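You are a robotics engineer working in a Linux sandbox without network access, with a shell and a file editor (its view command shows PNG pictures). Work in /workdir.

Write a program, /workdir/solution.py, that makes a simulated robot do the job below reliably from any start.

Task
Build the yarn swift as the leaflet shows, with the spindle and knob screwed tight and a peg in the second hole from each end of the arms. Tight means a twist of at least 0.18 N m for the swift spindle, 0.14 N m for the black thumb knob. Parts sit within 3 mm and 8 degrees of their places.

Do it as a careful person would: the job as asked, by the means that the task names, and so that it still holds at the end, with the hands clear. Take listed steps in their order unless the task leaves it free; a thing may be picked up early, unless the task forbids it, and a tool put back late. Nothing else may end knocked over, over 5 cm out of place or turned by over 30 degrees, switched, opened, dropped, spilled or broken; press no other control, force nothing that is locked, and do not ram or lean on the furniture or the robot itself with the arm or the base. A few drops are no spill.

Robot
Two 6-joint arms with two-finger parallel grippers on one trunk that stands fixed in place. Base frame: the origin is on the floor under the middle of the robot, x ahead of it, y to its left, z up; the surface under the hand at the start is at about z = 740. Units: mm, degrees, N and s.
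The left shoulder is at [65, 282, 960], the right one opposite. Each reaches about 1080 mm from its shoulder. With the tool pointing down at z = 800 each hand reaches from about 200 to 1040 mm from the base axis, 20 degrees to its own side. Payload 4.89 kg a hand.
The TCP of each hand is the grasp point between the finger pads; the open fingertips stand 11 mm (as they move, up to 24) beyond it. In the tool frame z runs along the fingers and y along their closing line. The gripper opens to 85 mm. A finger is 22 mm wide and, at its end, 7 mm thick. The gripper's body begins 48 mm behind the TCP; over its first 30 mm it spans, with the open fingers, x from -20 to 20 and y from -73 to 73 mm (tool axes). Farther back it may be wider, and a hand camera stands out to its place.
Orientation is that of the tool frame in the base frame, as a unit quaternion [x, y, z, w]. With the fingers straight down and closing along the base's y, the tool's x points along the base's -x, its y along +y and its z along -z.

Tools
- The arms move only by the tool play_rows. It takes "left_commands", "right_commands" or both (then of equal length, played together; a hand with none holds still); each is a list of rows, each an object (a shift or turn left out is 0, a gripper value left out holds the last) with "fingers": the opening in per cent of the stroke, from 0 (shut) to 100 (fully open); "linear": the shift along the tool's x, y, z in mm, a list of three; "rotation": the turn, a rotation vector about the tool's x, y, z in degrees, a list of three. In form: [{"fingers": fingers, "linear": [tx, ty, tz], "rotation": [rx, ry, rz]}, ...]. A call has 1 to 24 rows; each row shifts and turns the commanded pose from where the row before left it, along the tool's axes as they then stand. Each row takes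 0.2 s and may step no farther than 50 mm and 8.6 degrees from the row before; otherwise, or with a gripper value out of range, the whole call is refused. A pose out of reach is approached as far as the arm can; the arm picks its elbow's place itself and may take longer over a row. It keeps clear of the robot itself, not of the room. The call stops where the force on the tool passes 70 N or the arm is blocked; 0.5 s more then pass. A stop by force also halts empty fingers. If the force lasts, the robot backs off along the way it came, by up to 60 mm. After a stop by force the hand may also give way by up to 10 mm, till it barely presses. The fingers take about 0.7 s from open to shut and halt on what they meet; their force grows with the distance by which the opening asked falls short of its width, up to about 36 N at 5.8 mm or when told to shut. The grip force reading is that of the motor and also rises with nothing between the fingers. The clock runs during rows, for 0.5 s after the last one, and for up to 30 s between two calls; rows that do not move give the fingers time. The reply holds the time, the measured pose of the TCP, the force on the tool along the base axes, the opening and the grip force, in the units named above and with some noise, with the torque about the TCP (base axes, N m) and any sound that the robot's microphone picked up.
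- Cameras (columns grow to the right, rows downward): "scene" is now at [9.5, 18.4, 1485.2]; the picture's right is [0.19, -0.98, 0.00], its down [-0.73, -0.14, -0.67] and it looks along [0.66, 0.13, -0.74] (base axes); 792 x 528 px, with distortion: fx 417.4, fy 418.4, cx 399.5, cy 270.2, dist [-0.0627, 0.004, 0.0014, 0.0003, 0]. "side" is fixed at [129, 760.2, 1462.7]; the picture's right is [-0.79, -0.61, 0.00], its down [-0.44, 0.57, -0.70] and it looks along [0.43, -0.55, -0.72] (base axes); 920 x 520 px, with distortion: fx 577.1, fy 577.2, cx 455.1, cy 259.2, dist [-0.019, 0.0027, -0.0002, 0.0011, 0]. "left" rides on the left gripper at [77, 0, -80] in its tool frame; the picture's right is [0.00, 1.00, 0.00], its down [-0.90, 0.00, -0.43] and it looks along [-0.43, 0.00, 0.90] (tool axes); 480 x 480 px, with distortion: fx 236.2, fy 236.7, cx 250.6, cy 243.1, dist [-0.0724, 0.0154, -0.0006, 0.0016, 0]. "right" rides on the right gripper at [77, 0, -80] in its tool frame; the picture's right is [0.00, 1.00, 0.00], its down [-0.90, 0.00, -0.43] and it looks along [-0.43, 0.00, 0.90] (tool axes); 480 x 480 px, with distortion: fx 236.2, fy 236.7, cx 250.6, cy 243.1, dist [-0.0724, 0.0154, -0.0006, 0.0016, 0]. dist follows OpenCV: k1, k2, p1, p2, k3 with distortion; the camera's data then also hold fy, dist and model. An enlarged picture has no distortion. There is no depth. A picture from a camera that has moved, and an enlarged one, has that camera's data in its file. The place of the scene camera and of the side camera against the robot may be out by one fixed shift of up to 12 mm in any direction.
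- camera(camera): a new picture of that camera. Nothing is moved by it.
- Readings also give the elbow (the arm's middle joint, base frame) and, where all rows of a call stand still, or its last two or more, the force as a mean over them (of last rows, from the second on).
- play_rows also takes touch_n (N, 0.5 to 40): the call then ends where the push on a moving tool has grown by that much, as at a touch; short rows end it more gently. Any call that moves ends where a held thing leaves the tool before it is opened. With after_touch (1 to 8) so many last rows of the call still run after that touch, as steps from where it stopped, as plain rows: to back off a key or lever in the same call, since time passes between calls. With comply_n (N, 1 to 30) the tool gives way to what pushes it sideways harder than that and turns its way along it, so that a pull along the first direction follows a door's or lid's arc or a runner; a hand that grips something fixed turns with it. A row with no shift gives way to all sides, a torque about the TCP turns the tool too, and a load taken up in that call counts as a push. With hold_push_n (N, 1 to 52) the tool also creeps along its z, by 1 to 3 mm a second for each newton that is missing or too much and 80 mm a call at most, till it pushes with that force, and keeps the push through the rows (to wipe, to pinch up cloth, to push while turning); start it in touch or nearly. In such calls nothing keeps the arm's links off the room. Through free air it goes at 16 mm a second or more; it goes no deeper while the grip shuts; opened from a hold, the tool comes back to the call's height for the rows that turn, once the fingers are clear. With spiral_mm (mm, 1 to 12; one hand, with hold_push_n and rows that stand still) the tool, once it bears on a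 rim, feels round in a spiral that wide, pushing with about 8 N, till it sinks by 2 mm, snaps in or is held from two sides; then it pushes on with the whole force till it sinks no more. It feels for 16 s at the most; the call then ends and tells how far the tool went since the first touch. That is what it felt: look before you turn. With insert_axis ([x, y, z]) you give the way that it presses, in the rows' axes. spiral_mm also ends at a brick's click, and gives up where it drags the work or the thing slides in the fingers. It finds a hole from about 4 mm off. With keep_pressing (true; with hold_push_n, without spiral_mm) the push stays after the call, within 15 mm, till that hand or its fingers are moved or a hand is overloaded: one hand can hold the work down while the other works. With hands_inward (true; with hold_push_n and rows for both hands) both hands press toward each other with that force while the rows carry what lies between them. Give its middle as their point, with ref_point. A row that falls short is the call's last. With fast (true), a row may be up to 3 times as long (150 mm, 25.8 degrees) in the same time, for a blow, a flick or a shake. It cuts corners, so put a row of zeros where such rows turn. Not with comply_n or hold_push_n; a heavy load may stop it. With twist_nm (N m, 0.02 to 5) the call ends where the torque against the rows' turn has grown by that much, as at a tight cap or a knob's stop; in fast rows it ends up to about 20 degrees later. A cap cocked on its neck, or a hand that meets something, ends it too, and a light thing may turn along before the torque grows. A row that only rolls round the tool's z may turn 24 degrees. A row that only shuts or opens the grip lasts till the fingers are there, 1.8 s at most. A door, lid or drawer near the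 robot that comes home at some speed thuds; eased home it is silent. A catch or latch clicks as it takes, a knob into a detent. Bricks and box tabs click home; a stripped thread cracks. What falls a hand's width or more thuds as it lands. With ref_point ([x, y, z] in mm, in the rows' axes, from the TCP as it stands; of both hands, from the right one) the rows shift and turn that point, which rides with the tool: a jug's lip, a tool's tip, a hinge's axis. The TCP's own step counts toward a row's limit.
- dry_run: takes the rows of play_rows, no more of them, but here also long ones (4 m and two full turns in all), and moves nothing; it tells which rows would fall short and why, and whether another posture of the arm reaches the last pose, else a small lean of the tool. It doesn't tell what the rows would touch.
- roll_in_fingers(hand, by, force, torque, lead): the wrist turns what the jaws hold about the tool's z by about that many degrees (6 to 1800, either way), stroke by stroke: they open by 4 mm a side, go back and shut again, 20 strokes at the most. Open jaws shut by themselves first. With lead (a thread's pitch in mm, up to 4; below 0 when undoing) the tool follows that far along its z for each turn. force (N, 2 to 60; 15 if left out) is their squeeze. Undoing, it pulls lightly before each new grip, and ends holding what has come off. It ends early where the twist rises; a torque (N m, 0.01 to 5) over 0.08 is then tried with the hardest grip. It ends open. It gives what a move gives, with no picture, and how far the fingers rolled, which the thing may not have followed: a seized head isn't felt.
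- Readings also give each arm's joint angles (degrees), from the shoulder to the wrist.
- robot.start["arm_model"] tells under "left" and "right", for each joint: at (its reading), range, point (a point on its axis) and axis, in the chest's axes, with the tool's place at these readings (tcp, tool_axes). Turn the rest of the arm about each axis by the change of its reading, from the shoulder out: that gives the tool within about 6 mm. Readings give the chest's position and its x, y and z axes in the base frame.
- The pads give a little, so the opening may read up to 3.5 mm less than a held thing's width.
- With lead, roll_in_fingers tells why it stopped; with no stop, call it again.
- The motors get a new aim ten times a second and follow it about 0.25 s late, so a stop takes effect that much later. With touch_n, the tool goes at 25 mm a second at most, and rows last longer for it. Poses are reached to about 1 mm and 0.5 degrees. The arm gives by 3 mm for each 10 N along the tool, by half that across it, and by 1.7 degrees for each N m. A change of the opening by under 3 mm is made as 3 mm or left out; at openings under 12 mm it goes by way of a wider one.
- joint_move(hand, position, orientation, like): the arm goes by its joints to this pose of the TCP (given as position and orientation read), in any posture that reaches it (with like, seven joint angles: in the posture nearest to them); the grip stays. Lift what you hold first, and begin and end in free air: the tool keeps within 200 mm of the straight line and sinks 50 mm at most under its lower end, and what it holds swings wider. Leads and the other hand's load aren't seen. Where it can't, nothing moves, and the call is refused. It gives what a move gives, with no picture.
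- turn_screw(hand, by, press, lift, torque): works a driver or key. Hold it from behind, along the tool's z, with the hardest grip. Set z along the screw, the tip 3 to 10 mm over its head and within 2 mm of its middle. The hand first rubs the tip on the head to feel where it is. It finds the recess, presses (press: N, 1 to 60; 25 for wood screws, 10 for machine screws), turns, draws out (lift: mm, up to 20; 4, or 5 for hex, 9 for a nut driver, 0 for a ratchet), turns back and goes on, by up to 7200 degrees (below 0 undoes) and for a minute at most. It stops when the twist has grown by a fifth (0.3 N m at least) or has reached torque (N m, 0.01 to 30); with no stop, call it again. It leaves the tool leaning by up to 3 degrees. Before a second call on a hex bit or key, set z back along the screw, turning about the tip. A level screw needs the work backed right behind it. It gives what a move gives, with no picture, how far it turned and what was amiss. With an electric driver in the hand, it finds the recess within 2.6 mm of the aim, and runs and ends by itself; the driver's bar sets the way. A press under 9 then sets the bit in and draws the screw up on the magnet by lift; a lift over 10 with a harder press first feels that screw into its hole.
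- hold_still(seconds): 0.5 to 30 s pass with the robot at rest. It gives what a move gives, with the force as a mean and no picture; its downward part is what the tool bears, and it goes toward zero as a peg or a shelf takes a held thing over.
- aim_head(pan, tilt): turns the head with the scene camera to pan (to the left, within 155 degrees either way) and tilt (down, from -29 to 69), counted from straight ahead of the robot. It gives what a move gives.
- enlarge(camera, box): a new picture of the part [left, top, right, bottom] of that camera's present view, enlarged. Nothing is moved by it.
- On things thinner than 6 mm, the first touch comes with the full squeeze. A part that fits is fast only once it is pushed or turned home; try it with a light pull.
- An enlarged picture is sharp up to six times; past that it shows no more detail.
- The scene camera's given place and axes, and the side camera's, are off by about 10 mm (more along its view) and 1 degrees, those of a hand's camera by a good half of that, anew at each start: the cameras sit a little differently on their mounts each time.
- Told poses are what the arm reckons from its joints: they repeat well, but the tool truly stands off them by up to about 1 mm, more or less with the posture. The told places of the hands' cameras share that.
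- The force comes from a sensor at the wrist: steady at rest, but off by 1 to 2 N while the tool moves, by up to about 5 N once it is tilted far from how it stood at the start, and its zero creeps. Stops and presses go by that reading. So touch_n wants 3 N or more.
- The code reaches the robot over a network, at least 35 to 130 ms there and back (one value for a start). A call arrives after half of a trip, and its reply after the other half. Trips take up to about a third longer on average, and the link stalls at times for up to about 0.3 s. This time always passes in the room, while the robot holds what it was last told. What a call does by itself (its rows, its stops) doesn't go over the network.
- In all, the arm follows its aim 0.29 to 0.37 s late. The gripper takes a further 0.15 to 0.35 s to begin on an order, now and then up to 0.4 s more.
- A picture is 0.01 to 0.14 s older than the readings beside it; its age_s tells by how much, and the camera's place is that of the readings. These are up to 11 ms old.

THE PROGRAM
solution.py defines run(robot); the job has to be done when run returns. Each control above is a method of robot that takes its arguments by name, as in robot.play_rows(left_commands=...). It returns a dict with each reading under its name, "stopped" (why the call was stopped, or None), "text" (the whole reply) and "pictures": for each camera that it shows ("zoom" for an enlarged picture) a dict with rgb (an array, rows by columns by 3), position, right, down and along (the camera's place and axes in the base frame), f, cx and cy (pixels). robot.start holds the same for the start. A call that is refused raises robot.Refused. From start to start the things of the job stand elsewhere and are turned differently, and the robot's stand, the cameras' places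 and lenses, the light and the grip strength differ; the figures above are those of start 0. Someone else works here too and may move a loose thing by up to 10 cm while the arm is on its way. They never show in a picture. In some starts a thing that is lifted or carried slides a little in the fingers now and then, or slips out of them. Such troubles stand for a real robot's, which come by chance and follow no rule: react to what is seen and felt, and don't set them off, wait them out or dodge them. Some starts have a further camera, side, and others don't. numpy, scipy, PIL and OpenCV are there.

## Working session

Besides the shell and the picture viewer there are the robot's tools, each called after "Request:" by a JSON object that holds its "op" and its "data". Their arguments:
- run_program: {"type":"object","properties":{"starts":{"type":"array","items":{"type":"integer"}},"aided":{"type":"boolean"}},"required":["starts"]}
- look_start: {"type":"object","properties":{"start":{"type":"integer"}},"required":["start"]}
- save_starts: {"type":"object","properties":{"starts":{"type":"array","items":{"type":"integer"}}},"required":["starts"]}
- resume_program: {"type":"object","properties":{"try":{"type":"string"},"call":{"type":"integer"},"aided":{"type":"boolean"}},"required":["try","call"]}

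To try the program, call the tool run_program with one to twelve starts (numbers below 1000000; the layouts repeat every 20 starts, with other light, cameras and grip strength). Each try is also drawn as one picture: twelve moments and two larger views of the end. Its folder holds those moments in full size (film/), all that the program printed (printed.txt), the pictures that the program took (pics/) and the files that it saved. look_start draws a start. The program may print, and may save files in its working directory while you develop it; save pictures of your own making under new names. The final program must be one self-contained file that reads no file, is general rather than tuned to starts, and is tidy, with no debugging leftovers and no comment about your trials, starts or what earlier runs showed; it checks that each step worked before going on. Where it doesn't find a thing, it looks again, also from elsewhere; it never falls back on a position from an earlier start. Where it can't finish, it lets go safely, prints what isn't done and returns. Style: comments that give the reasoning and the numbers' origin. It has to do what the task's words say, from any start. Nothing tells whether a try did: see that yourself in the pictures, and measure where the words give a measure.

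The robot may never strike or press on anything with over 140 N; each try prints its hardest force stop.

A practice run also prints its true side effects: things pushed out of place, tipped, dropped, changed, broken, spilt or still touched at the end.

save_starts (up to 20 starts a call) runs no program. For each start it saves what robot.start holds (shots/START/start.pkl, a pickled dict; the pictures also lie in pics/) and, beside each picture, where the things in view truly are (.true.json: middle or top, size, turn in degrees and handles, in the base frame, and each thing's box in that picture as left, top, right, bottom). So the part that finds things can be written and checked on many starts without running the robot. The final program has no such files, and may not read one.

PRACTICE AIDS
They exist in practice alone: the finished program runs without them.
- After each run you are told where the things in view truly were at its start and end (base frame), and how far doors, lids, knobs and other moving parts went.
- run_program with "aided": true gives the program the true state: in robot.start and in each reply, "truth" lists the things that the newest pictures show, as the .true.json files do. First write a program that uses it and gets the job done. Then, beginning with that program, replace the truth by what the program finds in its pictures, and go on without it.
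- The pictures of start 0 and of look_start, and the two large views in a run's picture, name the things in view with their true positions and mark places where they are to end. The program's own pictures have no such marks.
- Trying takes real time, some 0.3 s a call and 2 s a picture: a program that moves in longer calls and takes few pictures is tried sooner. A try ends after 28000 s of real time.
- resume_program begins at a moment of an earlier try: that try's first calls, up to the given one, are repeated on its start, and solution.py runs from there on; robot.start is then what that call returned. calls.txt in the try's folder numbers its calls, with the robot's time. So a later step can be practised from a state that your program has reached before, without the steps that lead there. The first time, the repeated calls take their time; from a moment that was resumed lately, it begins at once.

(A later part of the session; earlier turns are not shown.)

```bash
cd /workdir; cat src/c_vision.py
```

```text
# -------------------------------------------------------------------- vision

# Ranges of log brightness, log red/blue and log green excess, each counted
# from the green table in the same picture, which cancels exposure and cast.
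COLOURS = {
    "table": ((-1.0, -0.16, -0.045), (0.5, 0.16, 0.06)),
    "board": ((-0.75, -0.12, -0.17), (-0.15, 0.12, -0.06)),
    "pale": ((-0.6, 0.26, -0.10), (0.6, 0.80, 0.02)),
    "dark": ((-1.4, 0.14, -0.22), (-0.1, 0.85, -0.11)),
    "white": ((0.02, -0.12, -0.16), (0.9, 0.16, -0.06)),
    "steel": ((-0.19, -0.12, -0.16), (0.9, 0.20, -0.06)),
    "brass": ((-1.0, 0.55, 0.02), (0.7, 2.00, 0.60)),
    "black": ((-1.7, -0.12, -0.17), (-0.55, 0.12, -0.06)),
}
FINGER_ROW = 290  # below this row of a whole picture the hand's own fingers show


class View:
    """A picture, with its camera's place corrected for the mounting error."""

    def __init__(self, picture, mount):
        self.rgb = np.asarray(picture["rgb"], np.float32)
        self.told = Pose(np.array(picture["position"], float),
                         np.column_stack([picture[k] for k in ("right", "down", "along")]))
        self.focal = np.array([picture["f"], picture.get("fy", picture["f"])], np.float32)
        self.centre = np.array([picture["cx"], picture["cy"]], np.float32)
        self.dist = [float(k) for k in picture.get("dist", [0.0] * 5)]
        self.fields, self.masks = {}, {}
        self.correct(mount)

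    def correct(self, mount):
        self.camera = self.told @ Pose(mount[:3], turn(mount[3:]))

    def pixels(self, q):
        """Pixels of points given in the camera's own axes (OpenCV lens model)."""
        k1, k2, p1, p2 = self.dist[:4]
        depth = np.maximum(q[..., 2], 1.0)
        a, b = q[..., 0] / depth, q[..., 1] / depth
        r = np.minimum(a * a + b * b, 4.0)
        k = 1 + r * (k1 + k2 * r)
        return (self.centre[0] + self.focal[0] * (a * k + 2 * p1 * a * b + p2 * (r + 2 * a * a)),
                self.centre[1] + self.focal[1] * (b * k + 2 * p2 * a * b + p1 * (r + 2 * b * b)))

    def project(self, points):
        return self.pixels((points - self.camera.p) @ self.camera.R)

    def shows(self, points):
        """Whether all those points lie in the free part of a whole picture."""
        u, v = self.project(points)
        return bool(np.all((0 < u) & (u < self.rgb.shape[1]) & (0 < v) & (v < FINGER_ROW)))

    def place(self, local, places, axes):
        """Pixels of a part's points for a whole stack of trial poses."""
        axes = (self.camera.R.T @ axes).astype(np.float32)
        places = ((places - self.camera.p) @ self.camera.R).astype(np.float32)
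        return self.pixels(places[:, None] + local.astype(np.float32) @ axes.transpose(0, 2, 1))

    def edges(self, blur):
        """Edge direction as (cos, sin) of twice the gradient's angle.

        Dividing by the strongest gradient nearby makes faint and bold edges
        count alike and peak on the edge itself; the floor, a multiple of the
        median, keeps the grain of the picture from counting as an edge.
        """
        blur = max(0.7, round(blur * 4) / 4)
        if blur not in self.fields:
            image = cv2.GaussianBlur(np.sqrt(self.rgb), (0, 0), blur)
            # Dark wood differs from the grey board in hue more than in brightness.
            image -= 0.75 * image.mean(2, keepdims=True)
            gx, gy = (cv2.Sobel(image, cv2.CV_32F, *order) for order in ((1, 0), (0, 1)))
            xx, xy, yy = ((a * b).sum(2) for a, b in ((gx, gx), (gx, gy), (gy, gy)))
            reach = 2 * int(1.5 * blur + 0.5) + 1
            scale = cv2.dilate(xx + yy, np.ones((reach, reach))) + 4 * np.median(xx + yy) + 1e-3
            self.fields[blur] = np.dstack([xx - yy, 2 * xy]) / scale[..., None]
        return self.fields[blur]

    def mask(self, colour):
        """1 where a whole picture shows that colour within the table's outline."""
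        if not self.masks:
            red, green, blue = cv2.split(np.log(cv2.GaussianBlur(self.rgb, (0, 0), 0.9) + 8))
            tone = np.dstack([green, red - blue, green - (red + blue) / 2])
            greenish = (tone[..., 2] > 0.07) & (red < green + 0.03) & (green > 4.2)
            if greenish.any():
                tone -= np.median(tone[greenish], axis=0)
            found = {name: cv2.inRange(tone, *limits) // 255 for name, limits in COLOURS.items()}
            table = cv2.morphologyEx(found["table"], cv2.MORPH_OPEN, np.ones((9, 9)))
            within = np.zeros_like(table)
            if table.any():
                cv2.fillConvexPoly(within, cv2.convexHull(cv2.findNonZero(table)), 1)
            within[FINGER_ROW:] = 0
            self.masks = {name: (m * within).astype(np.float32) for name, m in found.items()}
            self.masks["unseen"] = 1 - within.astype(np.float32)
        return self.masks[colour]

    def blank(self, part, pose):
        """Takes a thing that is accounted for out of the mask of its colour."""
        points = pose.points(part.body())
        if ((points - self.camera.p) @ self.camera.axis).min() > 10:
            hull = cv2.convexHull(np.column_stack(self.project(points)).round().astype(np.int32))
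            for colour in ("white", "steel") if part is RING else (part.colour,):  # those two ranges overlap
                cv2.fillConvexPoly(self.mask(colour), hull, 0)


def look_up(image, pixels):
    """Bilinear values of an image at 2-D arrays of pixels; 0 outside it."""
    u, v = (np.asarray(c, np.float32) for c in pixels)
    step = 30000  # remap takes no more rows than 32767
    return np.concatenate([cv2.remap(image, u[i:i + step], v[i:i + step], cv2.INTER_LINEAR)
                           for i in range(0, len(u), step)])


def facing(view, places, axes):
    """The same poses, each spun about its z so that x points at the camera."""
    up = axes[:, :, 2]
    side = unit(np.cross(up, view.camera.p - places + 1e-3 * X))
    return np.stack([np.cross(side, up), side, up], axis=2)


def visible_outline(part, view, pose):
    """The part's outline, less what the part itself hides."""
    if part.round:
        pose = Pose(pose.p, facing(view, pose.p[None], pose.R[None])[0])
    elif pose.roll:
        double, frame = part.rolled(pose.roll)
        outline = visible_outline(double, view, pose @ frame)
        return np.hstack([frame.points(outline[:, :3]), outline[:, 3:] @ frame.R.T])
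    eye = pose.inverse().points(view.camera.p)
    outline = part.outline(eye)
    sights = outline[:, None, :3] + unit(eye - outline[:, None, :3]) * np.arange(1, 70, 1.0)[:, None]
    hidden = part.contains(sights).any(1)
    return outline if hidden.all() else outline[~hidden]


def edge_match(part, outline, view, places, axes, blurs):
    """For each trial pose and outline point, how well a picture edge runs there.

    blurs are in mm on the part.  Also tells which points lie in the picture.
    """
    if part.round:
        axes = facing(view, places, axes)
    u, v = view.place(outline[:, :3], places, axes)
    du, dv = view.place(outline[:, :3] + outline[:, 3:], places, axes)
    du, dv = du - u, dv - v
    per_mm = view.focal[0] / np.linalg.norm((places + axes @ Z * part.height / 2).mean(0) - view.camera.p)
    field = sum(look_up(view.edges(b * per_mm), (u, v)) for b in blurs) / len(blurs)
    match = (field[..., 0] * (dv * dv - du * du) - field[..., 1] * 2 * du * dv) / (du * du + dv * dv + 1e-6)
    rows, columns = view.rgb.shape[:2]
    return np.maximum(match, 0), (u > 0) & (u < columns - 1) & (v > 0) & (v < rows - 1)


def quality_of(part, view, pose):
    """The mean match of the outline in one picture, from 0 to 1."""
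    match, seen = edge_match(part, visible_outline(part, view, pose), view, pose.p[None], pose.R[None], (0.6,))
    return float(match[seen].sum() / max(seen.sum(), 0.4 * seen.size))


def colour_match(part, view, places, axes):
    """Share of the part that has its colour, less that of its surroundings."""
    lying = tilt_of(axes[0, :, 2]) > 45
    if part.round:
        axes = facing(view, places, axes)
    own, around = (view.place(local, places, axes) for local in part.patches(lying))
    inside, outside = (look_up(view.mask(part.colour), pixels).mean(1) for pixels in (own, around))
    if part.colour == "black":  # it shines in places, and its shadow is black too
        return 0.5 + 0.5 * inside - 0.15 * outside
    if lying:  # a strip of the leaflet, cut off by the mask's rim, is no part
        outside += look_up(view.mask("unseen"), around).mean(1)
    return inside - (1.2 if lying and part is SPINDLE else 0.7) * outside


def evolve(score, trials, keep, rounds):
    """Differential evolution from the best of many trials; best first."""
    values = score(trials)
    order = np.argsort(-values)[:keep]
    trials, values = trials[order], values[order]
    for _ in range(rounds):
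        leaders = trials[RANDOM.integers(keep // 6, size=keep)]
        a, b = trials[RANDOM.integers(keep, size=(2, keep))]
        bred = trials + 0.6 * (leaders - trials) + RANDOM.uniform(0.3, 0.9, (keep, 1)) * (a - b)
        new = score(bred)
        trials, values = np.where((new > values)[:, None], bred, trials), np.maximum(new, values)
        order = np.argsort(-values)
        trials, values = trials[order], values[order]
    return trials


def fit(part, views, guess, spread, frame=None, effort=2500):
    """The pose near `guess` whose outline best lies on the pictures' edges.

    spread gives the range of three shifts and three turns along the axes of
    `frame` (the top of the part, if left out); zero holds one fixed.  Returns
    the pose and its quality: the mean match, from 0 to 1, in the worst view.
    """
    frame = frame or guess.moved(Z * part.height)
    spread, body = np.array(spread, float), part.body().astype(np.float32)

    def poses(trials):
        moves = trials * spread
        turns = turn(moves[:, 3:] @ frame.R.T)
        return frame.p + moves[:, :3] @ frame.R.T + turns @ (guess.p - frame.p), turns @ guess.R

    def best(trials):
        return Pose(*(stack[0] for stack in poses(trials[:1])))

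    def scorer(near, blurs):
        outlines = [visible_outline(part, view, near) for view in views]

        def score(trials):
            places, axes = poses(trials)
            match = sum(edge_match(part, outline, view, places, axes, blurs)[0].mean(1)
                        for outline, view in zip(outlines, views))
            # A weak pull toward the guess settles what the views leave open.
            beyond = np.maximum(np.abs(trials) - 1, 0).sum(1)
            # Only a shadow, which has much the same outline, lies in the table.
            sunk = np.maximum(TABLE - 2 - places[:, 2] - (axes[:, 2].astype(np.float32) @ body.T).min(1), 0)
            return match / len(views) - 0.02 * (trials ** 2).sum(1) - beyond - 0.05 * sunk
        return score

    free = spread > 0
    # Wide edges first, to find the right basin; then sharp ones, for precision.
    trials = evolve(scorer(guess, (1.5, 0.6)), RANDOM.uniform(-1, 1, (effort, 6)) * free, 96, 20)
    sharp = scorer(best(trials), (0.6, 0.3))
    pose = best(evolve(sharp, trials[:30].repeat(10, 0) + RANDOM.normal(0, 0.05, (300, 6)) * free, 60, 25))
    return pose, min(quality_of(part, view, pose) for view in views)


def candidates(part, view, level, lying, count):
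    """Likely poses of a part with its middle at height `level`, from a grid search."""
    step = 4.0 if not part.round else 3.0 if lying and part.tall else 2.0
    x, y = np.meshgrid(np.arange(-480, 480, step), np.arange(-480, 480, step))
    # The grid is that of the coloured stretch's middle; only places with the colour close by are worth a test.
    anchor = part.patches(lying)[0][:, 2].mean()
    grid = np.column_stack([x.ravel(), y.ravel(), np.zeros(x.size)])
    grid += at_height(view.camera.p, level if lying else level + anchor - part.height / 2)
    near = cv2.dilate(view.mask(part.colour), np.ones((7, 7)))
    grid = grid[look_up(near, view.project(grid[:, None]))[:, 0] > 0.5]
    if not len(grid):
        return []
    if lying:
        turns = [turn(Z * yaw) @ turn(Y * 90) for yaw in (range(0, 360, 4) if part.tall else range(0, 180, 20))]
    else:
        turns = [turn(Z * yaw) for yaw in ([0] if part.round else range(-90, 90, 3))]
    outline = visible_outline(part, view, Pose(at_height(view.camera.p, level) + X * 100 * (not lying), turns[0]))

    def score(R):
        places, axes = grid - R[:, 2] * anchor, np.tile(R, (len(grid), 1, 1))
        match = colour_match(part, view, places, axes)
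        if part.round and (part is SPINDLE or not lying):  # shadows blur a small part's colour, but not its rim
            match *= 2 * edge_match(part, outline, view, places, axes, (1.5,))[0].mean(1)
        return match

    scores = np.array([score(R) for R in turns])
    best, axes = scores.max(0), np.array(turns)[scores.argmax(0)]
    places = grid - axes[:, :, 2] * anchor
    found = []
    while len(found) < count and best.max() > 0.2:
        k = best.argmax()
        found.append(Pose(places[k], axes[k]))
        best[np.linalg.norm(places - places[k], axis=1) < 30] = 0
    return found


def spot(part, view, level, spread, lying=False, count=4):
    """Sightings of a part in one whole picture as (merit, pose), best first."""
    found = []
    for guess in candidates(part, view, level, lying, count):
        if lying:
            pose, quality = fit(part.bare, [view], guess, spread, middle(part, guess), effort=1200)
        else:
            pose, quality = fit(part, [view], guess, spread, effort=600)
        found.append((quality * float(colour_match(part, view, pose.p[None], pose.R[None])[0]), pose))
    return sorted(found, key=lambda pair: -pair[0])


def best_of(fits):
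    return max(fits, key=lambda pair: pair[1])


# Each of the next three gives the pose and quality of a loose part.  One that
# has fallen may lie in any way; otherwise it at most leans over a board's edge.

def measure_bar(part, views, guess, fallen):
    level = upright(middle(part, guess).p - Z * part.height / 2, guess.yaw)
    fits = [fit(part, views, level, (10, 10, 9, 15, 5, 4), effort=5000)]
    if not fallen:
        return fits[0]
    fits += [fit(part, views, about_middle(part, guess, X * roll), (14, 16, 23, 20, 10, 4), middle(part, guess), 15000)
             for roll in (0, 25, -25, 180, 90, 65, 115)]
    pose, quality = best_of(fits)
    # Its notch and the depth of its middle hole tell which face is up.
    return max((pose, about_middle(part, pose, X * 180)),
               key=lambda way: sum(quality_of(part, view, way) for view in views)), quality


def measure_tall(part, views, guess, fallen):
    if guess.tilt > 45:
        ways = [on_side(part, middle(part, guess).p, heading(guess.axis) + back) for back in (0, 180, 0, 180)]
        return best_of(fit(part.bare, views, way, (16, 12, 16, 10, 24, 0), middle(part, way), 8000) for way in ways)
    straight = fit(part, views, guess, (10, 10, 9, 0, 0, 0))
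    # A knock can leave it jammed askew in its socket.
    askew = fit(part, views, straight[0], (5, 5, 8, 20, 20, 0), effort=8000)
    return askew if askew[1] > straight[1] + 0.12 else straight


def measure_disc(part, views, guess, fallen):
    centre, lean = middle(part, guess).p, (12, 12, 8, 30, 30, 0)
    # What was sighted may be its shadow, so the ground round about is searched too.
    ground = upright(at_height(centre, TABLE + 3))
    starts = [upright(centre - Z * part.height / 2), fit(part, views, ground, (24, 24, 6, 0, 0, 0), effort=6000)[0]]
    fits = [fit(part, views, start, lean, effort=5000) for start in starts]
    if not fallen:
        return best_of(fits)
    if guess.tilt < 45:  # on top of something
        fits += [fit(part, views, guess, (16, 18, 22, 35, 35, 0), middle(part, guess), 15000) for _ in range(2)]
    if part is KNOB:  # on its head
        fits += [fit(part, views, about_middle(part, start, X * 180), spread, effort=6000)
                 for start, spread in ((best_of(fits)[0], lean), (ground, (24, 24, 6, 0, 0, 0)))]
    ways = [on_side(part, ground.p + Z * part.width / 2, angle) for angle in range(0, 360, 30)]
    lying = [fit(part.bare, views, way, (5, 26, 26, 18, 0, 0), middle(part, way), 8000) for way in ways]
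    lying += [fit(part.bare, views, way, (5, 3, 3, 10, 20, 0), middle(part, way), 4000)
              for way, _ in sorted(lying, key=lambda pair: -pair[1])[:3]]
    pose, quality = best_of(fits + lying)
    # Only the knob has a right way up.
    return about_middle(part, pose, X * 180) if pose.tilt > 90 and part is not KNOB else pose, quality


def solve_mount(views, marks, height, doubt):
    """The camera's mounting error from sightings of one point.

    marks are that point's pixels in the views; its height is known to within
    `doubt`.  The priors are the errors that the robot's description gives:
    about 6 mm and 0.6 degrees.  Returns the mount, the point and each view's
    leftover error in mm.
    """
    def misses(values):
        result = []
        for view, mark in zip(views, marks):
            view.correct(values[:6])
            scale = np.linalg.norm(values[6:] - view.camera.p) / view.focal[0]
            result.append((np.array(view.project(values[6:])) - mark) * scale)
        return np.array(result)

    def residuals(values):
        return np.r_[misses(values).ravel() / 0.2, values[:3] / 6, values[3:6] / 0.6, (values[8] - height) / doubt]

    start = np.r_[np.zeros(6), at_height(views[0].told.p, height)]
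    values = least_squares(residuals, least_squares(residuals, start).x, loss="soft_l1").x
    return values[:6], values[6:], np.linalg.norm(misses(values), axis=1)
```

```bash
cd /workdir; cat src/z_debug.py; cat dev/drop.py; cat dev/xl.py; cat xp.sh; ls dev
```

```text
# ---- practice-only instrumentation
import pickle, time, traceback, sys, os
np.set_printoptions(precision=1,suppress=True,linewidth=200)
LOG=open('log.txt','w'); NOW={'t':0,'calls':0,'n':0,'k':0}; FITS=open('fits00.pkl','wb')
def log(*a): 
    _print('%6.1f c%d'%(NOW['t'],NOW['calls']),*a,file=LOG,flush=True)
_print=print
def print(*a):
    log('>>>',*a)
    if not str(a[0]).startswith('done') or 'pegs' in a[0]: _print('%.0f'%NOW['t'],*a)
def pp(p): return '%s tilt %.1f yaw %.1f'%(p.p,p.tilt,p.yaw if p.tilt<45 else heading(p.axis))
_View=View.__init__
def _v(self,picture,mount):
    _View(self,picture,mount); self.raw={k:v for k,v in picture.items() if k!='rgb'}; self.call=NOW['calls']; self.truth=NOW.get('truth',[])
View.__init__=_v
_correct=View.correct
def _c(self,mount): _correct(self,mount); self.mount=np.array(mount)
View.correct=_c
TRUE={'notched foot':'notched','cross foot':'cross','pale arm':'pale','dark arm':'dark','spacer':'spacer','nylon ring':'ring','brass washer':'washer','thumb knob':'knob','spindle':'spindle','peg':'peg'}
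def err(part,pose):
    A=NOW.get('truth',[]); get=lambda k:[t for t in A if k in t['name'].split()]
    if part in (ROD_TIP,FOOT_HOLE,PEG_HOLE):
        P=[np.array(t['centre']) for t in get('spindle' if part is ROD_TIP else 'notched')] if part is not PEG_HOLE else [t['centre']+turn(Z*t['yaw'])@X*s*128 for t in get('pale')+get('dark') for s in (1,-1)]
        return '| ERR %s'%min(((pose.p-p)[:2] for p in P),key=np.linalg.norm) if P else ''
    h={'peg':106,'spindle':108}.get(part.name,part.height)
    c=pose.points(Z*h/2); T=get(TRUE.get(part.name,'#'))
    if not T: return ''
    t=min(T,key=lambda t:np.linalg.norm(c-t['centre']))
    return '| ERR %s tilt %s'%(c-t['centre'],t['tilt'])+('' if part.round else ' dyaw %.1f'%wrap(pose.yaw-t['yaw'],180))
def dump(**d):
    global FITS
    if FITS.tell()>25e6: NOW['k']+=1; FITS=open('fits%02d.pkl'%NOW['k'],'wb')
    pickle.dump(d,FITS); FITS.flush()
def pack(v): return (v.raw,v.mount,v.call,cv2.imencode('.jpg',v.rgb.astype(np.uint8),[1,97,cv2.IMWRITE_JPEG_SAMPLING_FACTOR,cv2.IMWRITE_JPEG_SAMPLING_FACTOR_444])[1])
_fit=fit
def fit(part,views,guess,spread,frame=None,effort=2500):
    pose,q=_fit(part,views,guess,spread,frame,effort); who=sys._getframe(1).f_code.co_name
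    if who not in('spot','calibrate'):
        NOW['n']+=1
        log('  fit#%d'%NOW['n'],who,part.name,'q %.2f'%q,pp(pose),'d',pose.p-guess.p,err(part,pose))
        name=[k+e for k,v in list(globals().items()) if isinstance(v,(Bar,Round)) for e,m in (('',v),('.bare',v.bare)) if m is part] or [part.name.upper()+'.lower_end(42)']
        dump(n=NOW['n'],who=who,part=name[0],views=[pack(v) for v in views],cams=[tuple(v.camera) for v in views],guess=tuple(guess),spread=spread,frame=frame and tuple(frame),pose=tuple(pose),q=q,effort=effort,truth=views[-1].truth)
    return pose,q
_spot=spot
def spot(part,view,level,spread,lying=False,count=4):
    r=_spot(part,view,level,spread,lying,count); log('    spot',part.name,'lying' if lying else '%.0f'%level,['%.2f@%.0f,%.0f'%(m,*middle(part,p).p[:2]) for m,p in r[:5] if m>0.15]); return r
def wrap_method(cls,name,after):
    f=getattr(cls,name)
    def g(self,*a,**k):
        r=f(self,*a,**k); after(self,r,*a,**k); return r
    setattr(cls,name,g)
def _play(h,r,rows,**o):
    if 'twist_nm' in o or r: log('      ',h.side[0],o,'STOP' if r else '','p',h.pose.p,'yaw %.1f'%yaw_of(h.pose),'F',h.force,'Tz %.2f w %.1f'%(h.torque[2],h.width))
wrap_method(Hand,'play',_play)
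def _survey(b,r,h,p,parts): NOW['n']+=1; log('  survey#%d'%NOW['n'],h.side,h.pose.p); dump(n=NOW['n'],who='survey',views=[pack(r[0])],truth=r[0].truth)
wrap_method(Bench,'survey',_survey)
_land=Hand.land
def _l(h,g,s):
    NOW['aim']=g.p; c=NOW['calls']; NOW['mute']=1; _land(h,g,s); NOW['mute']=0; log('       land off',np.array2string(h.load.p-g.p,precision=2),'calls',NOW['calls']-c)
Hand.land=_l
wrap_method(Builder,'twist',lambda b,r,*a:log('  twist %.2f'%r))
wrap_method(Hand,'lower',lambda h,r,z,step,**o:NOW.get('mute') or log('       lower %.1f off'%z,h.load.p-at_height(NOW['aim'],z),'STOP' if r else '',h.force))
wrap_method(Hand,'feel',lambda h,r:log('       feel',r))
wrap_method(Hand,'shut',lambda h,r:log('  shut w',h.width,h.pose.p))
wrap_method(Builder,'follow_feet',lambda b,r:log('  yaws',[(k,t['yaw']) for k in ('notched','pale','spindle','knob') for t in NOW.get('truth',[]) if k in t['name'].split()]))
wrap_method(Bench,'calibrate',lambda b,r,h,f,d:log('  mount',h.side,np.round(h.mount,2).tolist(),pp(r)))
wrap_method(Bench,'plan_grasp',lambda b,r,h,part,pose,g:log('  no grasp',h.side,part.name,pp(pose)) if r is None else log('  grasp',h.side,part.name,pp(pose),'tool yaw %.0f pitch %.0f'%(yaw_of(r.tool),np.degrees(np.arcsin(r.tool.R[2,0]))),'open',r.opening,'room %.1f'%r.room))
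wrap_method(Bench,'move_swift',lambda b,r,g,parts,angle=0,shift=0:log('  MOVED',angle,shift))
wrap_method(Hand,'measure_grip',lambda h,r:log('  held',h.held.p,'axis',h.held.R[:2,2]*57.3))
wrap_method(Builder,'watch',lambda b,r,*a:log('  held',b.right.held.p,'axis',b.right.held.R[:2,2]*57.3))
wrap_method(Builder,'choose_site',lambda b,r:log('  site',r))
wrap_method(Bench,'clear_place',lambda b,r,h:log('  clear place',r))
class Counted:
    def __init__(s,r): s.r=r; s.start=r.start; s.Refused=r.Refused
    def __getattr__(s,n):
        def f(**k):
            try: r=getattr(s.r,n)(**k)
            except s.Refused as e: log('  REFUSED',n,e); raise
            NOW['calls']+=1; NOW['t']=r.get('t',NOW['t'])
            if r.get('truth'): NOW['truth']=r['truth']
            if r.get('stopped') and 'as was asked' not in r['stopped'] and 'torque grew' not in r['stopped']: log('  STOPPED',r['stopped'][:200])
            extra=[l for l in r['text'].split('\n') if n=='play_rows' and not l.startswith(('left','right','t:','chest','head','stopped'))]
            if extra: log('  TEXT',[e[:200] for e in extra])
            return r
        return f
START=int(os.getcwd().split('start')[-1]) if 'start' in os.getcwd() else -1
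_run=run
def run(robot):
    t0=time.time(); c0=time.process_time()
    try: _run(Counted(robot))
    except Exception: log(traceback.format_exc()); raise
    finally: log('real',time.time()-t0,'cpu',time.process_time()-c0)

# ---- practice-only: lets parts fall on the way, to exercise the recovery
def print(*a): log('>>>',*a); str(a[0]).startswith(('stopped','done: set')) and _print('%.0f'%NOW['t'],*a)
G=np.random.default_rng(START+int(time.time())); DROP={'left':None}
CHANCE={NOTCHED_FOOT:.35,CROSS_FOOT:.5,PALE_ARM:.5,DARK_ARM:.5,SPINDLE:.6,SPACER:.6,RING:.6,WASHER:.7,KNOB:.7,PEG:.4}
_attempt=Builder.attempt
def attempt(b,part,place,is_there,lean=0.0):
    DROP['armed']=G.uniform()<CHANCE[part]; DROP['b']=b; DROP['left']=None; _attempt(b,part,place,is_there,lean); DROP['left']=None
Builder.attempt=attempt
def _take(h,r,part,pose):
    if DROP.get('armed'):
        b=DROP['b']; DROP['armed']=False
        far=np.linalg.norm(b.built[NOTCHED_FOOT].p-pose.p) if b.built else 60
        DROP['left']=G.uniform(35 if part.tall else 20,far+40)
wrap_method(Hand,'take',_take)
_Play=Hand.play
def play(h,rows,**o):
    if h.part and DROP['left'] is not None and not o:
        for k,row in enumerate(rows):
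            DROP['left']-=np.linalg.norm(row.get('linear',[0]))
            if DROP['left']<0:
                DROP['left']=None; part=h.part; _Play(h,rows[:k+1]); back=h.pose
                if part.round: twist=[0,G.uniform(-30,50) if not part.tall else G.uniform(-12,12),0]; up=15
                elif G.uniform()<.6: twist=[G.choice([-1,1])*G.uniform(45,70),0,0]; up=90
                else: twist=[0,0,0]; up=0
                top=Pose(h.pose.p+Z*up,turn(Z*G.uniform(-1,1)*(50 if part.round else 0))@h.pose.R@turn(twist))
                while clearance(top,h.boxes(),DROP['b'].obstacles())<15: top=top.shifted(Z*10)
                high=Pose(top.p,back.R); h.go(high); h.go(top)
                h.part=None; _Play(h,[{'fingers':100}]+[{}]*3); h.go(high); log('DROPPED',part.name,h.pose.p,twist)
                raise Slipped(f"the {part.name} was dropped")
    return _Play(h,rows,**o)
Hand.play=play

# ---- experiment helpers
MOUNTS={11:([5.77,-5.3,-11.25,-0.09,-0.28,0.69],[2.0,0.14,-4.01,-0.53,-0.14,-0.01]),3:([4.76,7.15,4.64,0.13,-0.03,0.53],[-5.25,-0.6,5.3,-0.38,-0.31,-0.37])}
MOUNTS.update({4: ([2.77, -4.42, -12.0, 0.14, -0.03, 0.1], [-6.22, -1.76, 1.27, 0.85, 0.19, -1.07]), 0: ([5.6, -2.39, -0.71, 0.08, 0.16, -0.18], [2.51, 1.9, 1.42, -0.22, 0.22, 0.09]), 8: ([8.1, 2.52, -0.26, -0.59, -0.41, 0.52], [-0.8, -0.79, 4.7, 0.08, -0.18, -0.57]), 9: ([1.13, 5.06, 5.75, -0.47, -0.22, 0.12], [-2.3, -8.97, 19.26, -0.11, -0.54, -0.21]), 2: ([1.39, -1.81, 0.2, -0.03, -0.39, 0.98], [-5.96, 2.87, -3.48, 0.49, -0.24, 0.18]), 6: ([-0.8, -0.04, -3.13, -0.2, 0.09, -0.31], [0.34, -3.4, 1.25, -0.46, 0.13, -0.44])})
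def setup(robot):
    b=Builder(robot); b.left.mount,b.right.mount=map(np.array,MOUNTS[START]); return b
def tr(tag=''):
    A=NOW.get('truth',[])
    s=' '.join('%s %s t%s y%s'%(k,[int(c) for c in t['centre']],int(t['tilt']),int(t['yaw'])) for k in ('notched','pale','dark','knob','peg') for t in A if k in t['name'].split())
    log(tag,s)
SHOT=[0]
def save(v,tag=''):
    SHOT[0]+=1; cv2.imwrite('x%03d.jpg'%SHOT[0],v.rgb[...,::-1].astype(np.uint8)); tr('x%03d %s'%(SHOT[0],tag))
def brief(tag=''):
    A=NOW.get('truth',[])
    s=' '.join('%s t%d y%d'%(k,t['tilt'],t['yaw']) for k in ('pale','dark') for t in A if k in t['name'].split())
    s+=' | '+' '.join('%s t%d'%([int(c) for c in t['centre']],t['tilt']) for t in A if 'peg' in t['name'] and t['centre'][1]>-200)
    log(tag,s)
def npegs(): return sum('peg' in t['name'] and t['centre'][2]>850 for t in NOW['truth'])
_log=log
def log(*a):
    if not str(a[0]).startswith('  '): _log(*a)
def sane():
    P=[t for t in NOW['truth'] if 'peg' in t['name']]
    return all(t['tilt']<4 and 864<t['centre'][2] for t in P)
class Lite(Hand):
    def __init__(s,robot,side,mount):
        s.robot,s.side=robot,side; s.outward=1 if side=='left' else -1; s.base=np.array([60.,420*s.outward,960.]); s.mount=np.array(mount); s.part=s.held=s.origin=None
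        s.read(robot.start); s.lens=None
    def glance(s): s.robot.enlarge(camera=s.side,box=[140,60,360,280])
def ball_box(L,p,size=60):
    v=View(L.robot.camera(camera='left')['pictures']['left'],L.mount) if L.lens is None else L.lens; L.lens=v
    u,w=v.project(np.array(p,float)); return [int(u-size/2),int(w-size/2),int(u+size/2),int(w+size/2)]
def film(L,box,n,pts):
    out=[]
    for k in range(n):
        v=View(L.robot.enlarge(camera='left',box=box)['pictures']['zoom'],L.mount); row=[]
        for p in pts:
            g=upright(p); pose,q=_fit(PEG,[v],g,(3,3,0,0,0,4),Pose(g.p,v.camera.R),effort=500)
            row.append(np.r_[pose.points(Z*97)-g.points(Z*97),q])
        out.append(np.concatenate(row))
    return np.array(out)
def pegs(): return [t for t in NOW['truth'] if 'peg' in t['name']]
def state(): return np.array([t['yaw'] for t in pegs()]+[t['yaw'] for t in NOW['truth'] if 'arm' in t['name'].split()])
def cycle_test(robot,n,choose,release,which=2,prepare=None):
    rng=np.random.default_rng(int(time.time())); L,R=Lite(robot,'left',MOUNTS[START][0]),Lite(robot,'right',MOUNTS[START][1])
    L.glance(); L.glance(); L.glance(); L.glance(); L.glance(); L.glance(); R.play([{"fingers":38}]); L.glance()
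    if not sane(): log('first release exploded'); return
    if prepare: prepare(L,R)
    for k in range(n):
        c=np.array(pegs()[which]['centre']); before=state()
        home=Pose(np.array([c[0]+0.8,c[1],883.]),downward())
        R.go(home,3.0); R.shut(); f0=R.force
        h,tilt,off=choose(rng); pivot=np.array([c[0],c[1],821.])
        T=turn(np.r_[tilt,0]); pose=Pose(pivot+T@(R.pose.p-pivot)+np.r_[off,h],T@R.pose.R)
        R.go(pose,1.0); f=R.force-f0; L.glance(); held=pegs()[which]; ok=sane()
        release(R); L.glance()
        d=wrap(state()-before) if len(state())==len(before) else 'x'
        log('%d h%.1f'%(k,h),'tilt',tilt,'off',off,'F',f,'held z%d t%d'%(held['centre'][2],held['tilt']),'d',d,'' if sane() else 'BOOM %s'%('after' if ok else 'while held'))
        if not sane(): return
def disc(rng,r): a=rng.uniform(0,7); return r*np.sqrt(rng.uniform())*np.array([np.cos(a),np.sin(a)])
def ring(rng,r): a=rng.uniform(0,7); return r*np.array([np.cos(a),np.sin(a)])

def scene_glance(L): L.glance=lambda:L.robot.camera(camera='scene')
def hold_arm(L,name,r,pitch=0,press=0,flip=0):
    T=[t for t in NOW['truth'] if name in t['name'].split() and 'arm' in t['name']][0]; yaw=T['yaw']
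    if np.sin(np.radians(yaw))<0: yaw=wrap(yaw+180)
    arm=upright(at_height(T['centre'],811),yaw)
    tool=backed(Pose(arm.points([r,0,4+11*abs(np.sin(np.radians(pitch)))]),downward(wrap(yaw+flip),pitch)),reach(34))
    L.open(50); L.go(Pose(at_height(tool.p,1000)+[0,120,0],tool.R)); L.go(Pose(at_height(tool.p,1000),tool.R)); L.go(tool.shifted(Z*30),20.); L.settle(tool.shifted(Z*25)); log('stop',L.go(tool,3.,touch_n=5),L.pose.p-tool.p)
    f=L.feel(); L.shut(); log('held',L.width,L.feel()-f)
    if press: L.go(L.pose.shifted(-Z*press),0.5); log('pressed',L.feel()-f)
    scene_glance(L); L.glance(); brief('holding')

def mine(R): 
    P=pegs(); return min(P,key=lambda t:np.linalg.norm((np.array(t['centre'])-R.pose.p)[:2])) if P else None
def bench(robot,n,conds,yaw=32,z=883.,fingers=32,seed=None):
    """conds: name -> f(rng,R,pivot) that poses the held peg and releases it. Goes on after booms."""
    rng=np.random.default_rng(seed or int(time.time())); L,R=Lite(robot,'left',MOUNTS[START][0]),Lite(robot,'right',MOUNTS[START][1]); NOW['L']=L
    for _ in range(6): L.glance()
    R.play([{"fingers":38}]); L.glance()
    R.play(R.roll(yaw)+[{"fingers":fingers}]); tally={k:[0,0] for k in conds}; names=list(conds)
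    for k in range(n):
        t=mine(R); c=np.array(t['centre'],float)
        if t['tilt']>4 or not 864<c[2]<869 or np.linalg.norm((c-R.pose.p)[:2])>25: log('lost',t['centre'],t['tilt']); break
        R.go(Pose(np.array([c[0]+0.8,c[1],z]),downward(yaw)),3.0); R.shut()
        name=names[k%len(names)]; n0=npegs()
        info=conds[name](rng,R,np.array([c[0],c[1],821.])); L.glance(); u=mine(R)
        boom=abs(wrap(u['yaw']-t['yaw']))>12 or u['tilt']>3 or u['centre'][2]>867
        tally[name][0]+=1; tally[name][1]+=boom
        log(k,name,info,'n',n0,'dyaw %d t%d z%d'%(wrap(u['yaw']-t['yaw']),u['tilt'],u['centre'][2]),'BOOM' if boom else '')
        for _ in range(8):
            if not boom: break
            R.shut(); R.robot.hold_still(seconds=3); L.glance(); t=mine(R)
            if R.width<10: break
            A=[a for a in NOW['truth'] if 'pale' in a['name'] and 'arm' in a['name']][0]
            hole=min((np.array(A['centre'])+turn(Z*A['yaw'])@X*s*128 for s in (1,-1)),key=lambda p:np.linalg.norm(p-R.pose.p))
            R.go(R.pose.shifted(Z*(867-t['centre'][2])),1.0)
            R.play([{"fingers":fingers}]); L.glance(); u=mine(R)
            boom=abs(wrap(u['yaw']-t['yaw']))>12 or u['tilt']>3 or u['centre'][2]>867
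            log('  '.strip()+'calm?',t['centre'],t['tilt'],'->',u['centre'],u['tilt'],'n',npegs(),boom)
    _print(tally); log(tally)
def posed(h,tilt,off=0.5,fingers=32):
    def f(g,R,pivot):
        t,o=ring(g,tilt),disc(g,off); T=turn(np.r_[t,0])
        R.go(Pose(pivot+T@(R.pose.p-pivot)+np.r_[o,h],T@R.pose.R),1.0); R.play([{"fingers":fingers}]); return '%s %s'%(t,o)
    return f

def from_truth(b):
    for k,part in (('notched',NOTCHED_FOOT),('cross',CROSS_FOOT),('spindle',SPINDLE),('spacer',SPACER),('ring',RING),('pale',PALE_ARM),('dark',DARK_ARM),('washer',WASHER),('knob',KNOB)):
        T=[t for t in NOW['truth'] if k in t['name'].split()] or [t for t in NOW['truth'] if 'pale' in t['name'].split()]
        b.built[part]=upright(at_height(T[0]['centre'],SEATS[part]),T[0]['yaw'])
    for h in [(a,e) for a in (PALE_ARM,DARK_ARM) for e in (1,-1)]: b.pegs[h]=b.hole(*h)
def full_swift(robot):
    global log
    log=_log
    b=setup(robot); b.working=b.right; b.right.play([{}]*4); b.right.open(32); b.right.go(b.right.pose.shifted(Z*90),20.); b.left.view(); from_truth(b); return b
MOUNTS[18]=([-0.35, 1.01, -0.8, 0.71, 0.0, -0.06],[5.65, -7.33, 1.57, -0.55, -0.56, 0.14])
def tru(k): return [t for t in NOW['truth'] if k in t['name'].split()][0]
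MOUNTS[67]=([3.24, 0.41, -3.77, 0.48, 0.12, -0.36],[5.6, -2.42, 1.17, -0.21, 0.01, 0.17])
MOUNTS[61]=([4.71, -1.18, -3.34, 0.32, 0.03, 0.49],[0.38, -5.05, -9.61, -0.28, 0.4, 0.03])
cd /workdir; cat dev/xl.py dev/$1_body.py > dev/$1.py; sh build.sh $1
base0.py
base1.py
c1.py
col.py
drop.py
ds.py
e1.py
e2.py
e20.py
e21.py
e22.py
e23.py
e3.py
e4.py
e5.py
e6.py
e7.py
ed.py
edit1.py
edit2.py
edit3.py
fallen.pkl
ft.py
fv.py
g.py
geo.py
kn1.py
kn2.py
kn3.py
m1.py
m1a.py
m2.py
m2a.py
mix.py
mk4.py
mkset.py
ml1.py
ml2.py
ml3.py
ml4.py
p1.py
p1_body.py
p2.py
p2_body.py
p3.py
p3_body.py
p4.py
p4_body.py
p5.py
p5_body.py
p6.py
p6_body.py
p7.py
p7_body.py
p8.py
p8_body.py
p9.py
p9_body.py
pegtrace.py
pg.py
pg2.py
q1.py
q1_body.py
q2.py
q2_body.py
q3.py
q3_body.py
rl.py
s1.py
s1_body.py
sh1.py
sh2.py
sp1.py
sv.py
t1.py
t1_body.py
t2.py
t2_body.py
t3.py
t3_body.py
t4.py
t5.py
t6.py
tw.py
tw2.py
upside.py
upside_body.py
vt.py
w1.py
w10.py
w11.py
w12.py
w13.py
w14.py
w15.py
w16.py
w17.py
w2.py
w3.py
w4.py
w5.py
w6.py
w7.py
w8.py
w9.py
x1.py
x2.py
xl.py
xlib.py
```

```bash
cd /workdir; for s in 145 152 154; do echo "== $s"; grep -nE "DROPPED|thud|make_room|move_swift|>>> set_peg|square_arms" runs/054_start$s/log.txt | tail -42 | cut -c1-170; done
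```

```text
== 145
52: 193.7 c117 DROPPED cross foot [622.8 223.2 904.8] [np.float64(47.76046100007602), 0, 0]
100: 300.8 c181   TEXT ['heard: thud']
101: 302.3 c182 DROPPED spindle [588.1  13.1 922.4] [0, 7.256515714778139, 0]
239: 776.6 c453 DROPPED nylon ring [456.7 -65.5 855.3] [0, 14.81864286619409, 0]
364: 971.9 c560 DROPPED pale arm [623.7 492.8 818.8] [0, 0, 0]
425:1132.7 c658   TEXT ['heard: thud']
426:1135.7 c659 DROPPED brass washer [ 679.3 -276.6  915.8] [0, 30.57136539001437, 0]
481:1238.3 c723 DROPPED thumb knob [ 496.2 -163.5  851.1] [0, -26.046861816572743, 0]
562:1521.0 c887   TEXT ['heard: thud']
563:1522.3 c888 DROPPED peg [699.8 -67.  922.3] [0, -2.322542873343341, 0]
684:1757.0 c1060   TEXT ['heard: thud, thud']
== 152
73: 246.1 c151 DROPPED spindle [ 730.8 -273.3  921. ] [0, -2.953094022446555, 0]
170: 612.2 c349   TEXT ['heard: thud']
171: 614.5 c350 DROPPED spacer [691.5 -65.9 910.7] [0, -21.439672257325782, 0]
230: 713.4 c411 DROPPED nylon ring [ 645.8 -244.4  842.6] [0, 34.45314858673552, 0]
285: 813.0 c473 DROPPED pale arm [693.6 235.4 934.8] [np.float64(-51.15663056422254), 0, 0]
369:1069.7 c611   TEXT ['heard: thud']
463:1197.5 c689   TEXT ['heard: thud']
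464:1199.8 c690 DROPPED thumb knob [ 718.2 -481.1  873.3] [0, -26.918215644309093, 0]
826:1741.0 c980   TEXT ['heard: thud']
827:1743.3 c981 DROPPED peg [660.4 -94.6 955.7] [0, -2.8317214607061167, 0]
917:1939.7 c1118   TEXT ['heard: thud']
931:2002.5 c1143   TEXT ['heard: thud']
== 154
36:  91.1 c56 DROPPED notched foot [576.8 128.7 886.8] [np.float64(-49.714844637354254), 0, 0]
122: 395.2 c215 DROPPED spindle [571.7  -5.7 920.9] [0, -9.076560063842717, 0]
214: 738.4 c396 DROPPED spacer [ 529.4 -172.8  868.9] [0, -15.573298043622472, 0]
273: 840.0 c457 DROPPED nylon ring [ 560.9 -107.3  838.1] [0, 9.732927757031504, 0]
328: 948.5 c523 DROPPED pale arm [620.4 416.9 915.6] [np.float64(53.68748668312888), 0, 0]
411:1220.6 c670   TEXT ['heard: thud']
412:1222.8 c671 DROPPED brass washer [541.5 -46.2 885.4] [0, 36.8775986999602, 0]
529:1389.3 c760   TEXT ['heard: thud']
530:1392.2 c761 DROPPED thumb knob [ 532.  -100.5  880.1] [0, 26.69768665469661, 0]
678:1758.5 c953   TEXT ['heard: thud']
679:1760.7 c954 DROPPED peg [675.3  19.9 959.8] [0, 10.026390460889427, 0]
769:1962.5 c1100   TEXT ['heard: thud']
770:1964.9 c1101 DROPPED peg [638.3 -50.9 962.3] [0, 9.098630653062074, 0]
852:2179.1 c1238 DROPPED peg [569.7 233.3 827.9] [0, -11.575912300758647, 0]
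903:2314.6 c1319   TEXT ['heard: thud']
905:2317.5 c1320   TEXT ['heard: thud']
932:2396.6 c1371   TEXT ['heard: thud']
933:2398.7 c1372   TEXT ['heard: thud']
934:2398.7 c1372 DROPPED peg [ 701.6 -374.2  867. ] [0, -3.617232808196409, 0]
1060:2717.8 c1556   TEXT ['heard: thud, thud']
1062:2723.3 c1557   TEXT ['heard: thud, thud']
```

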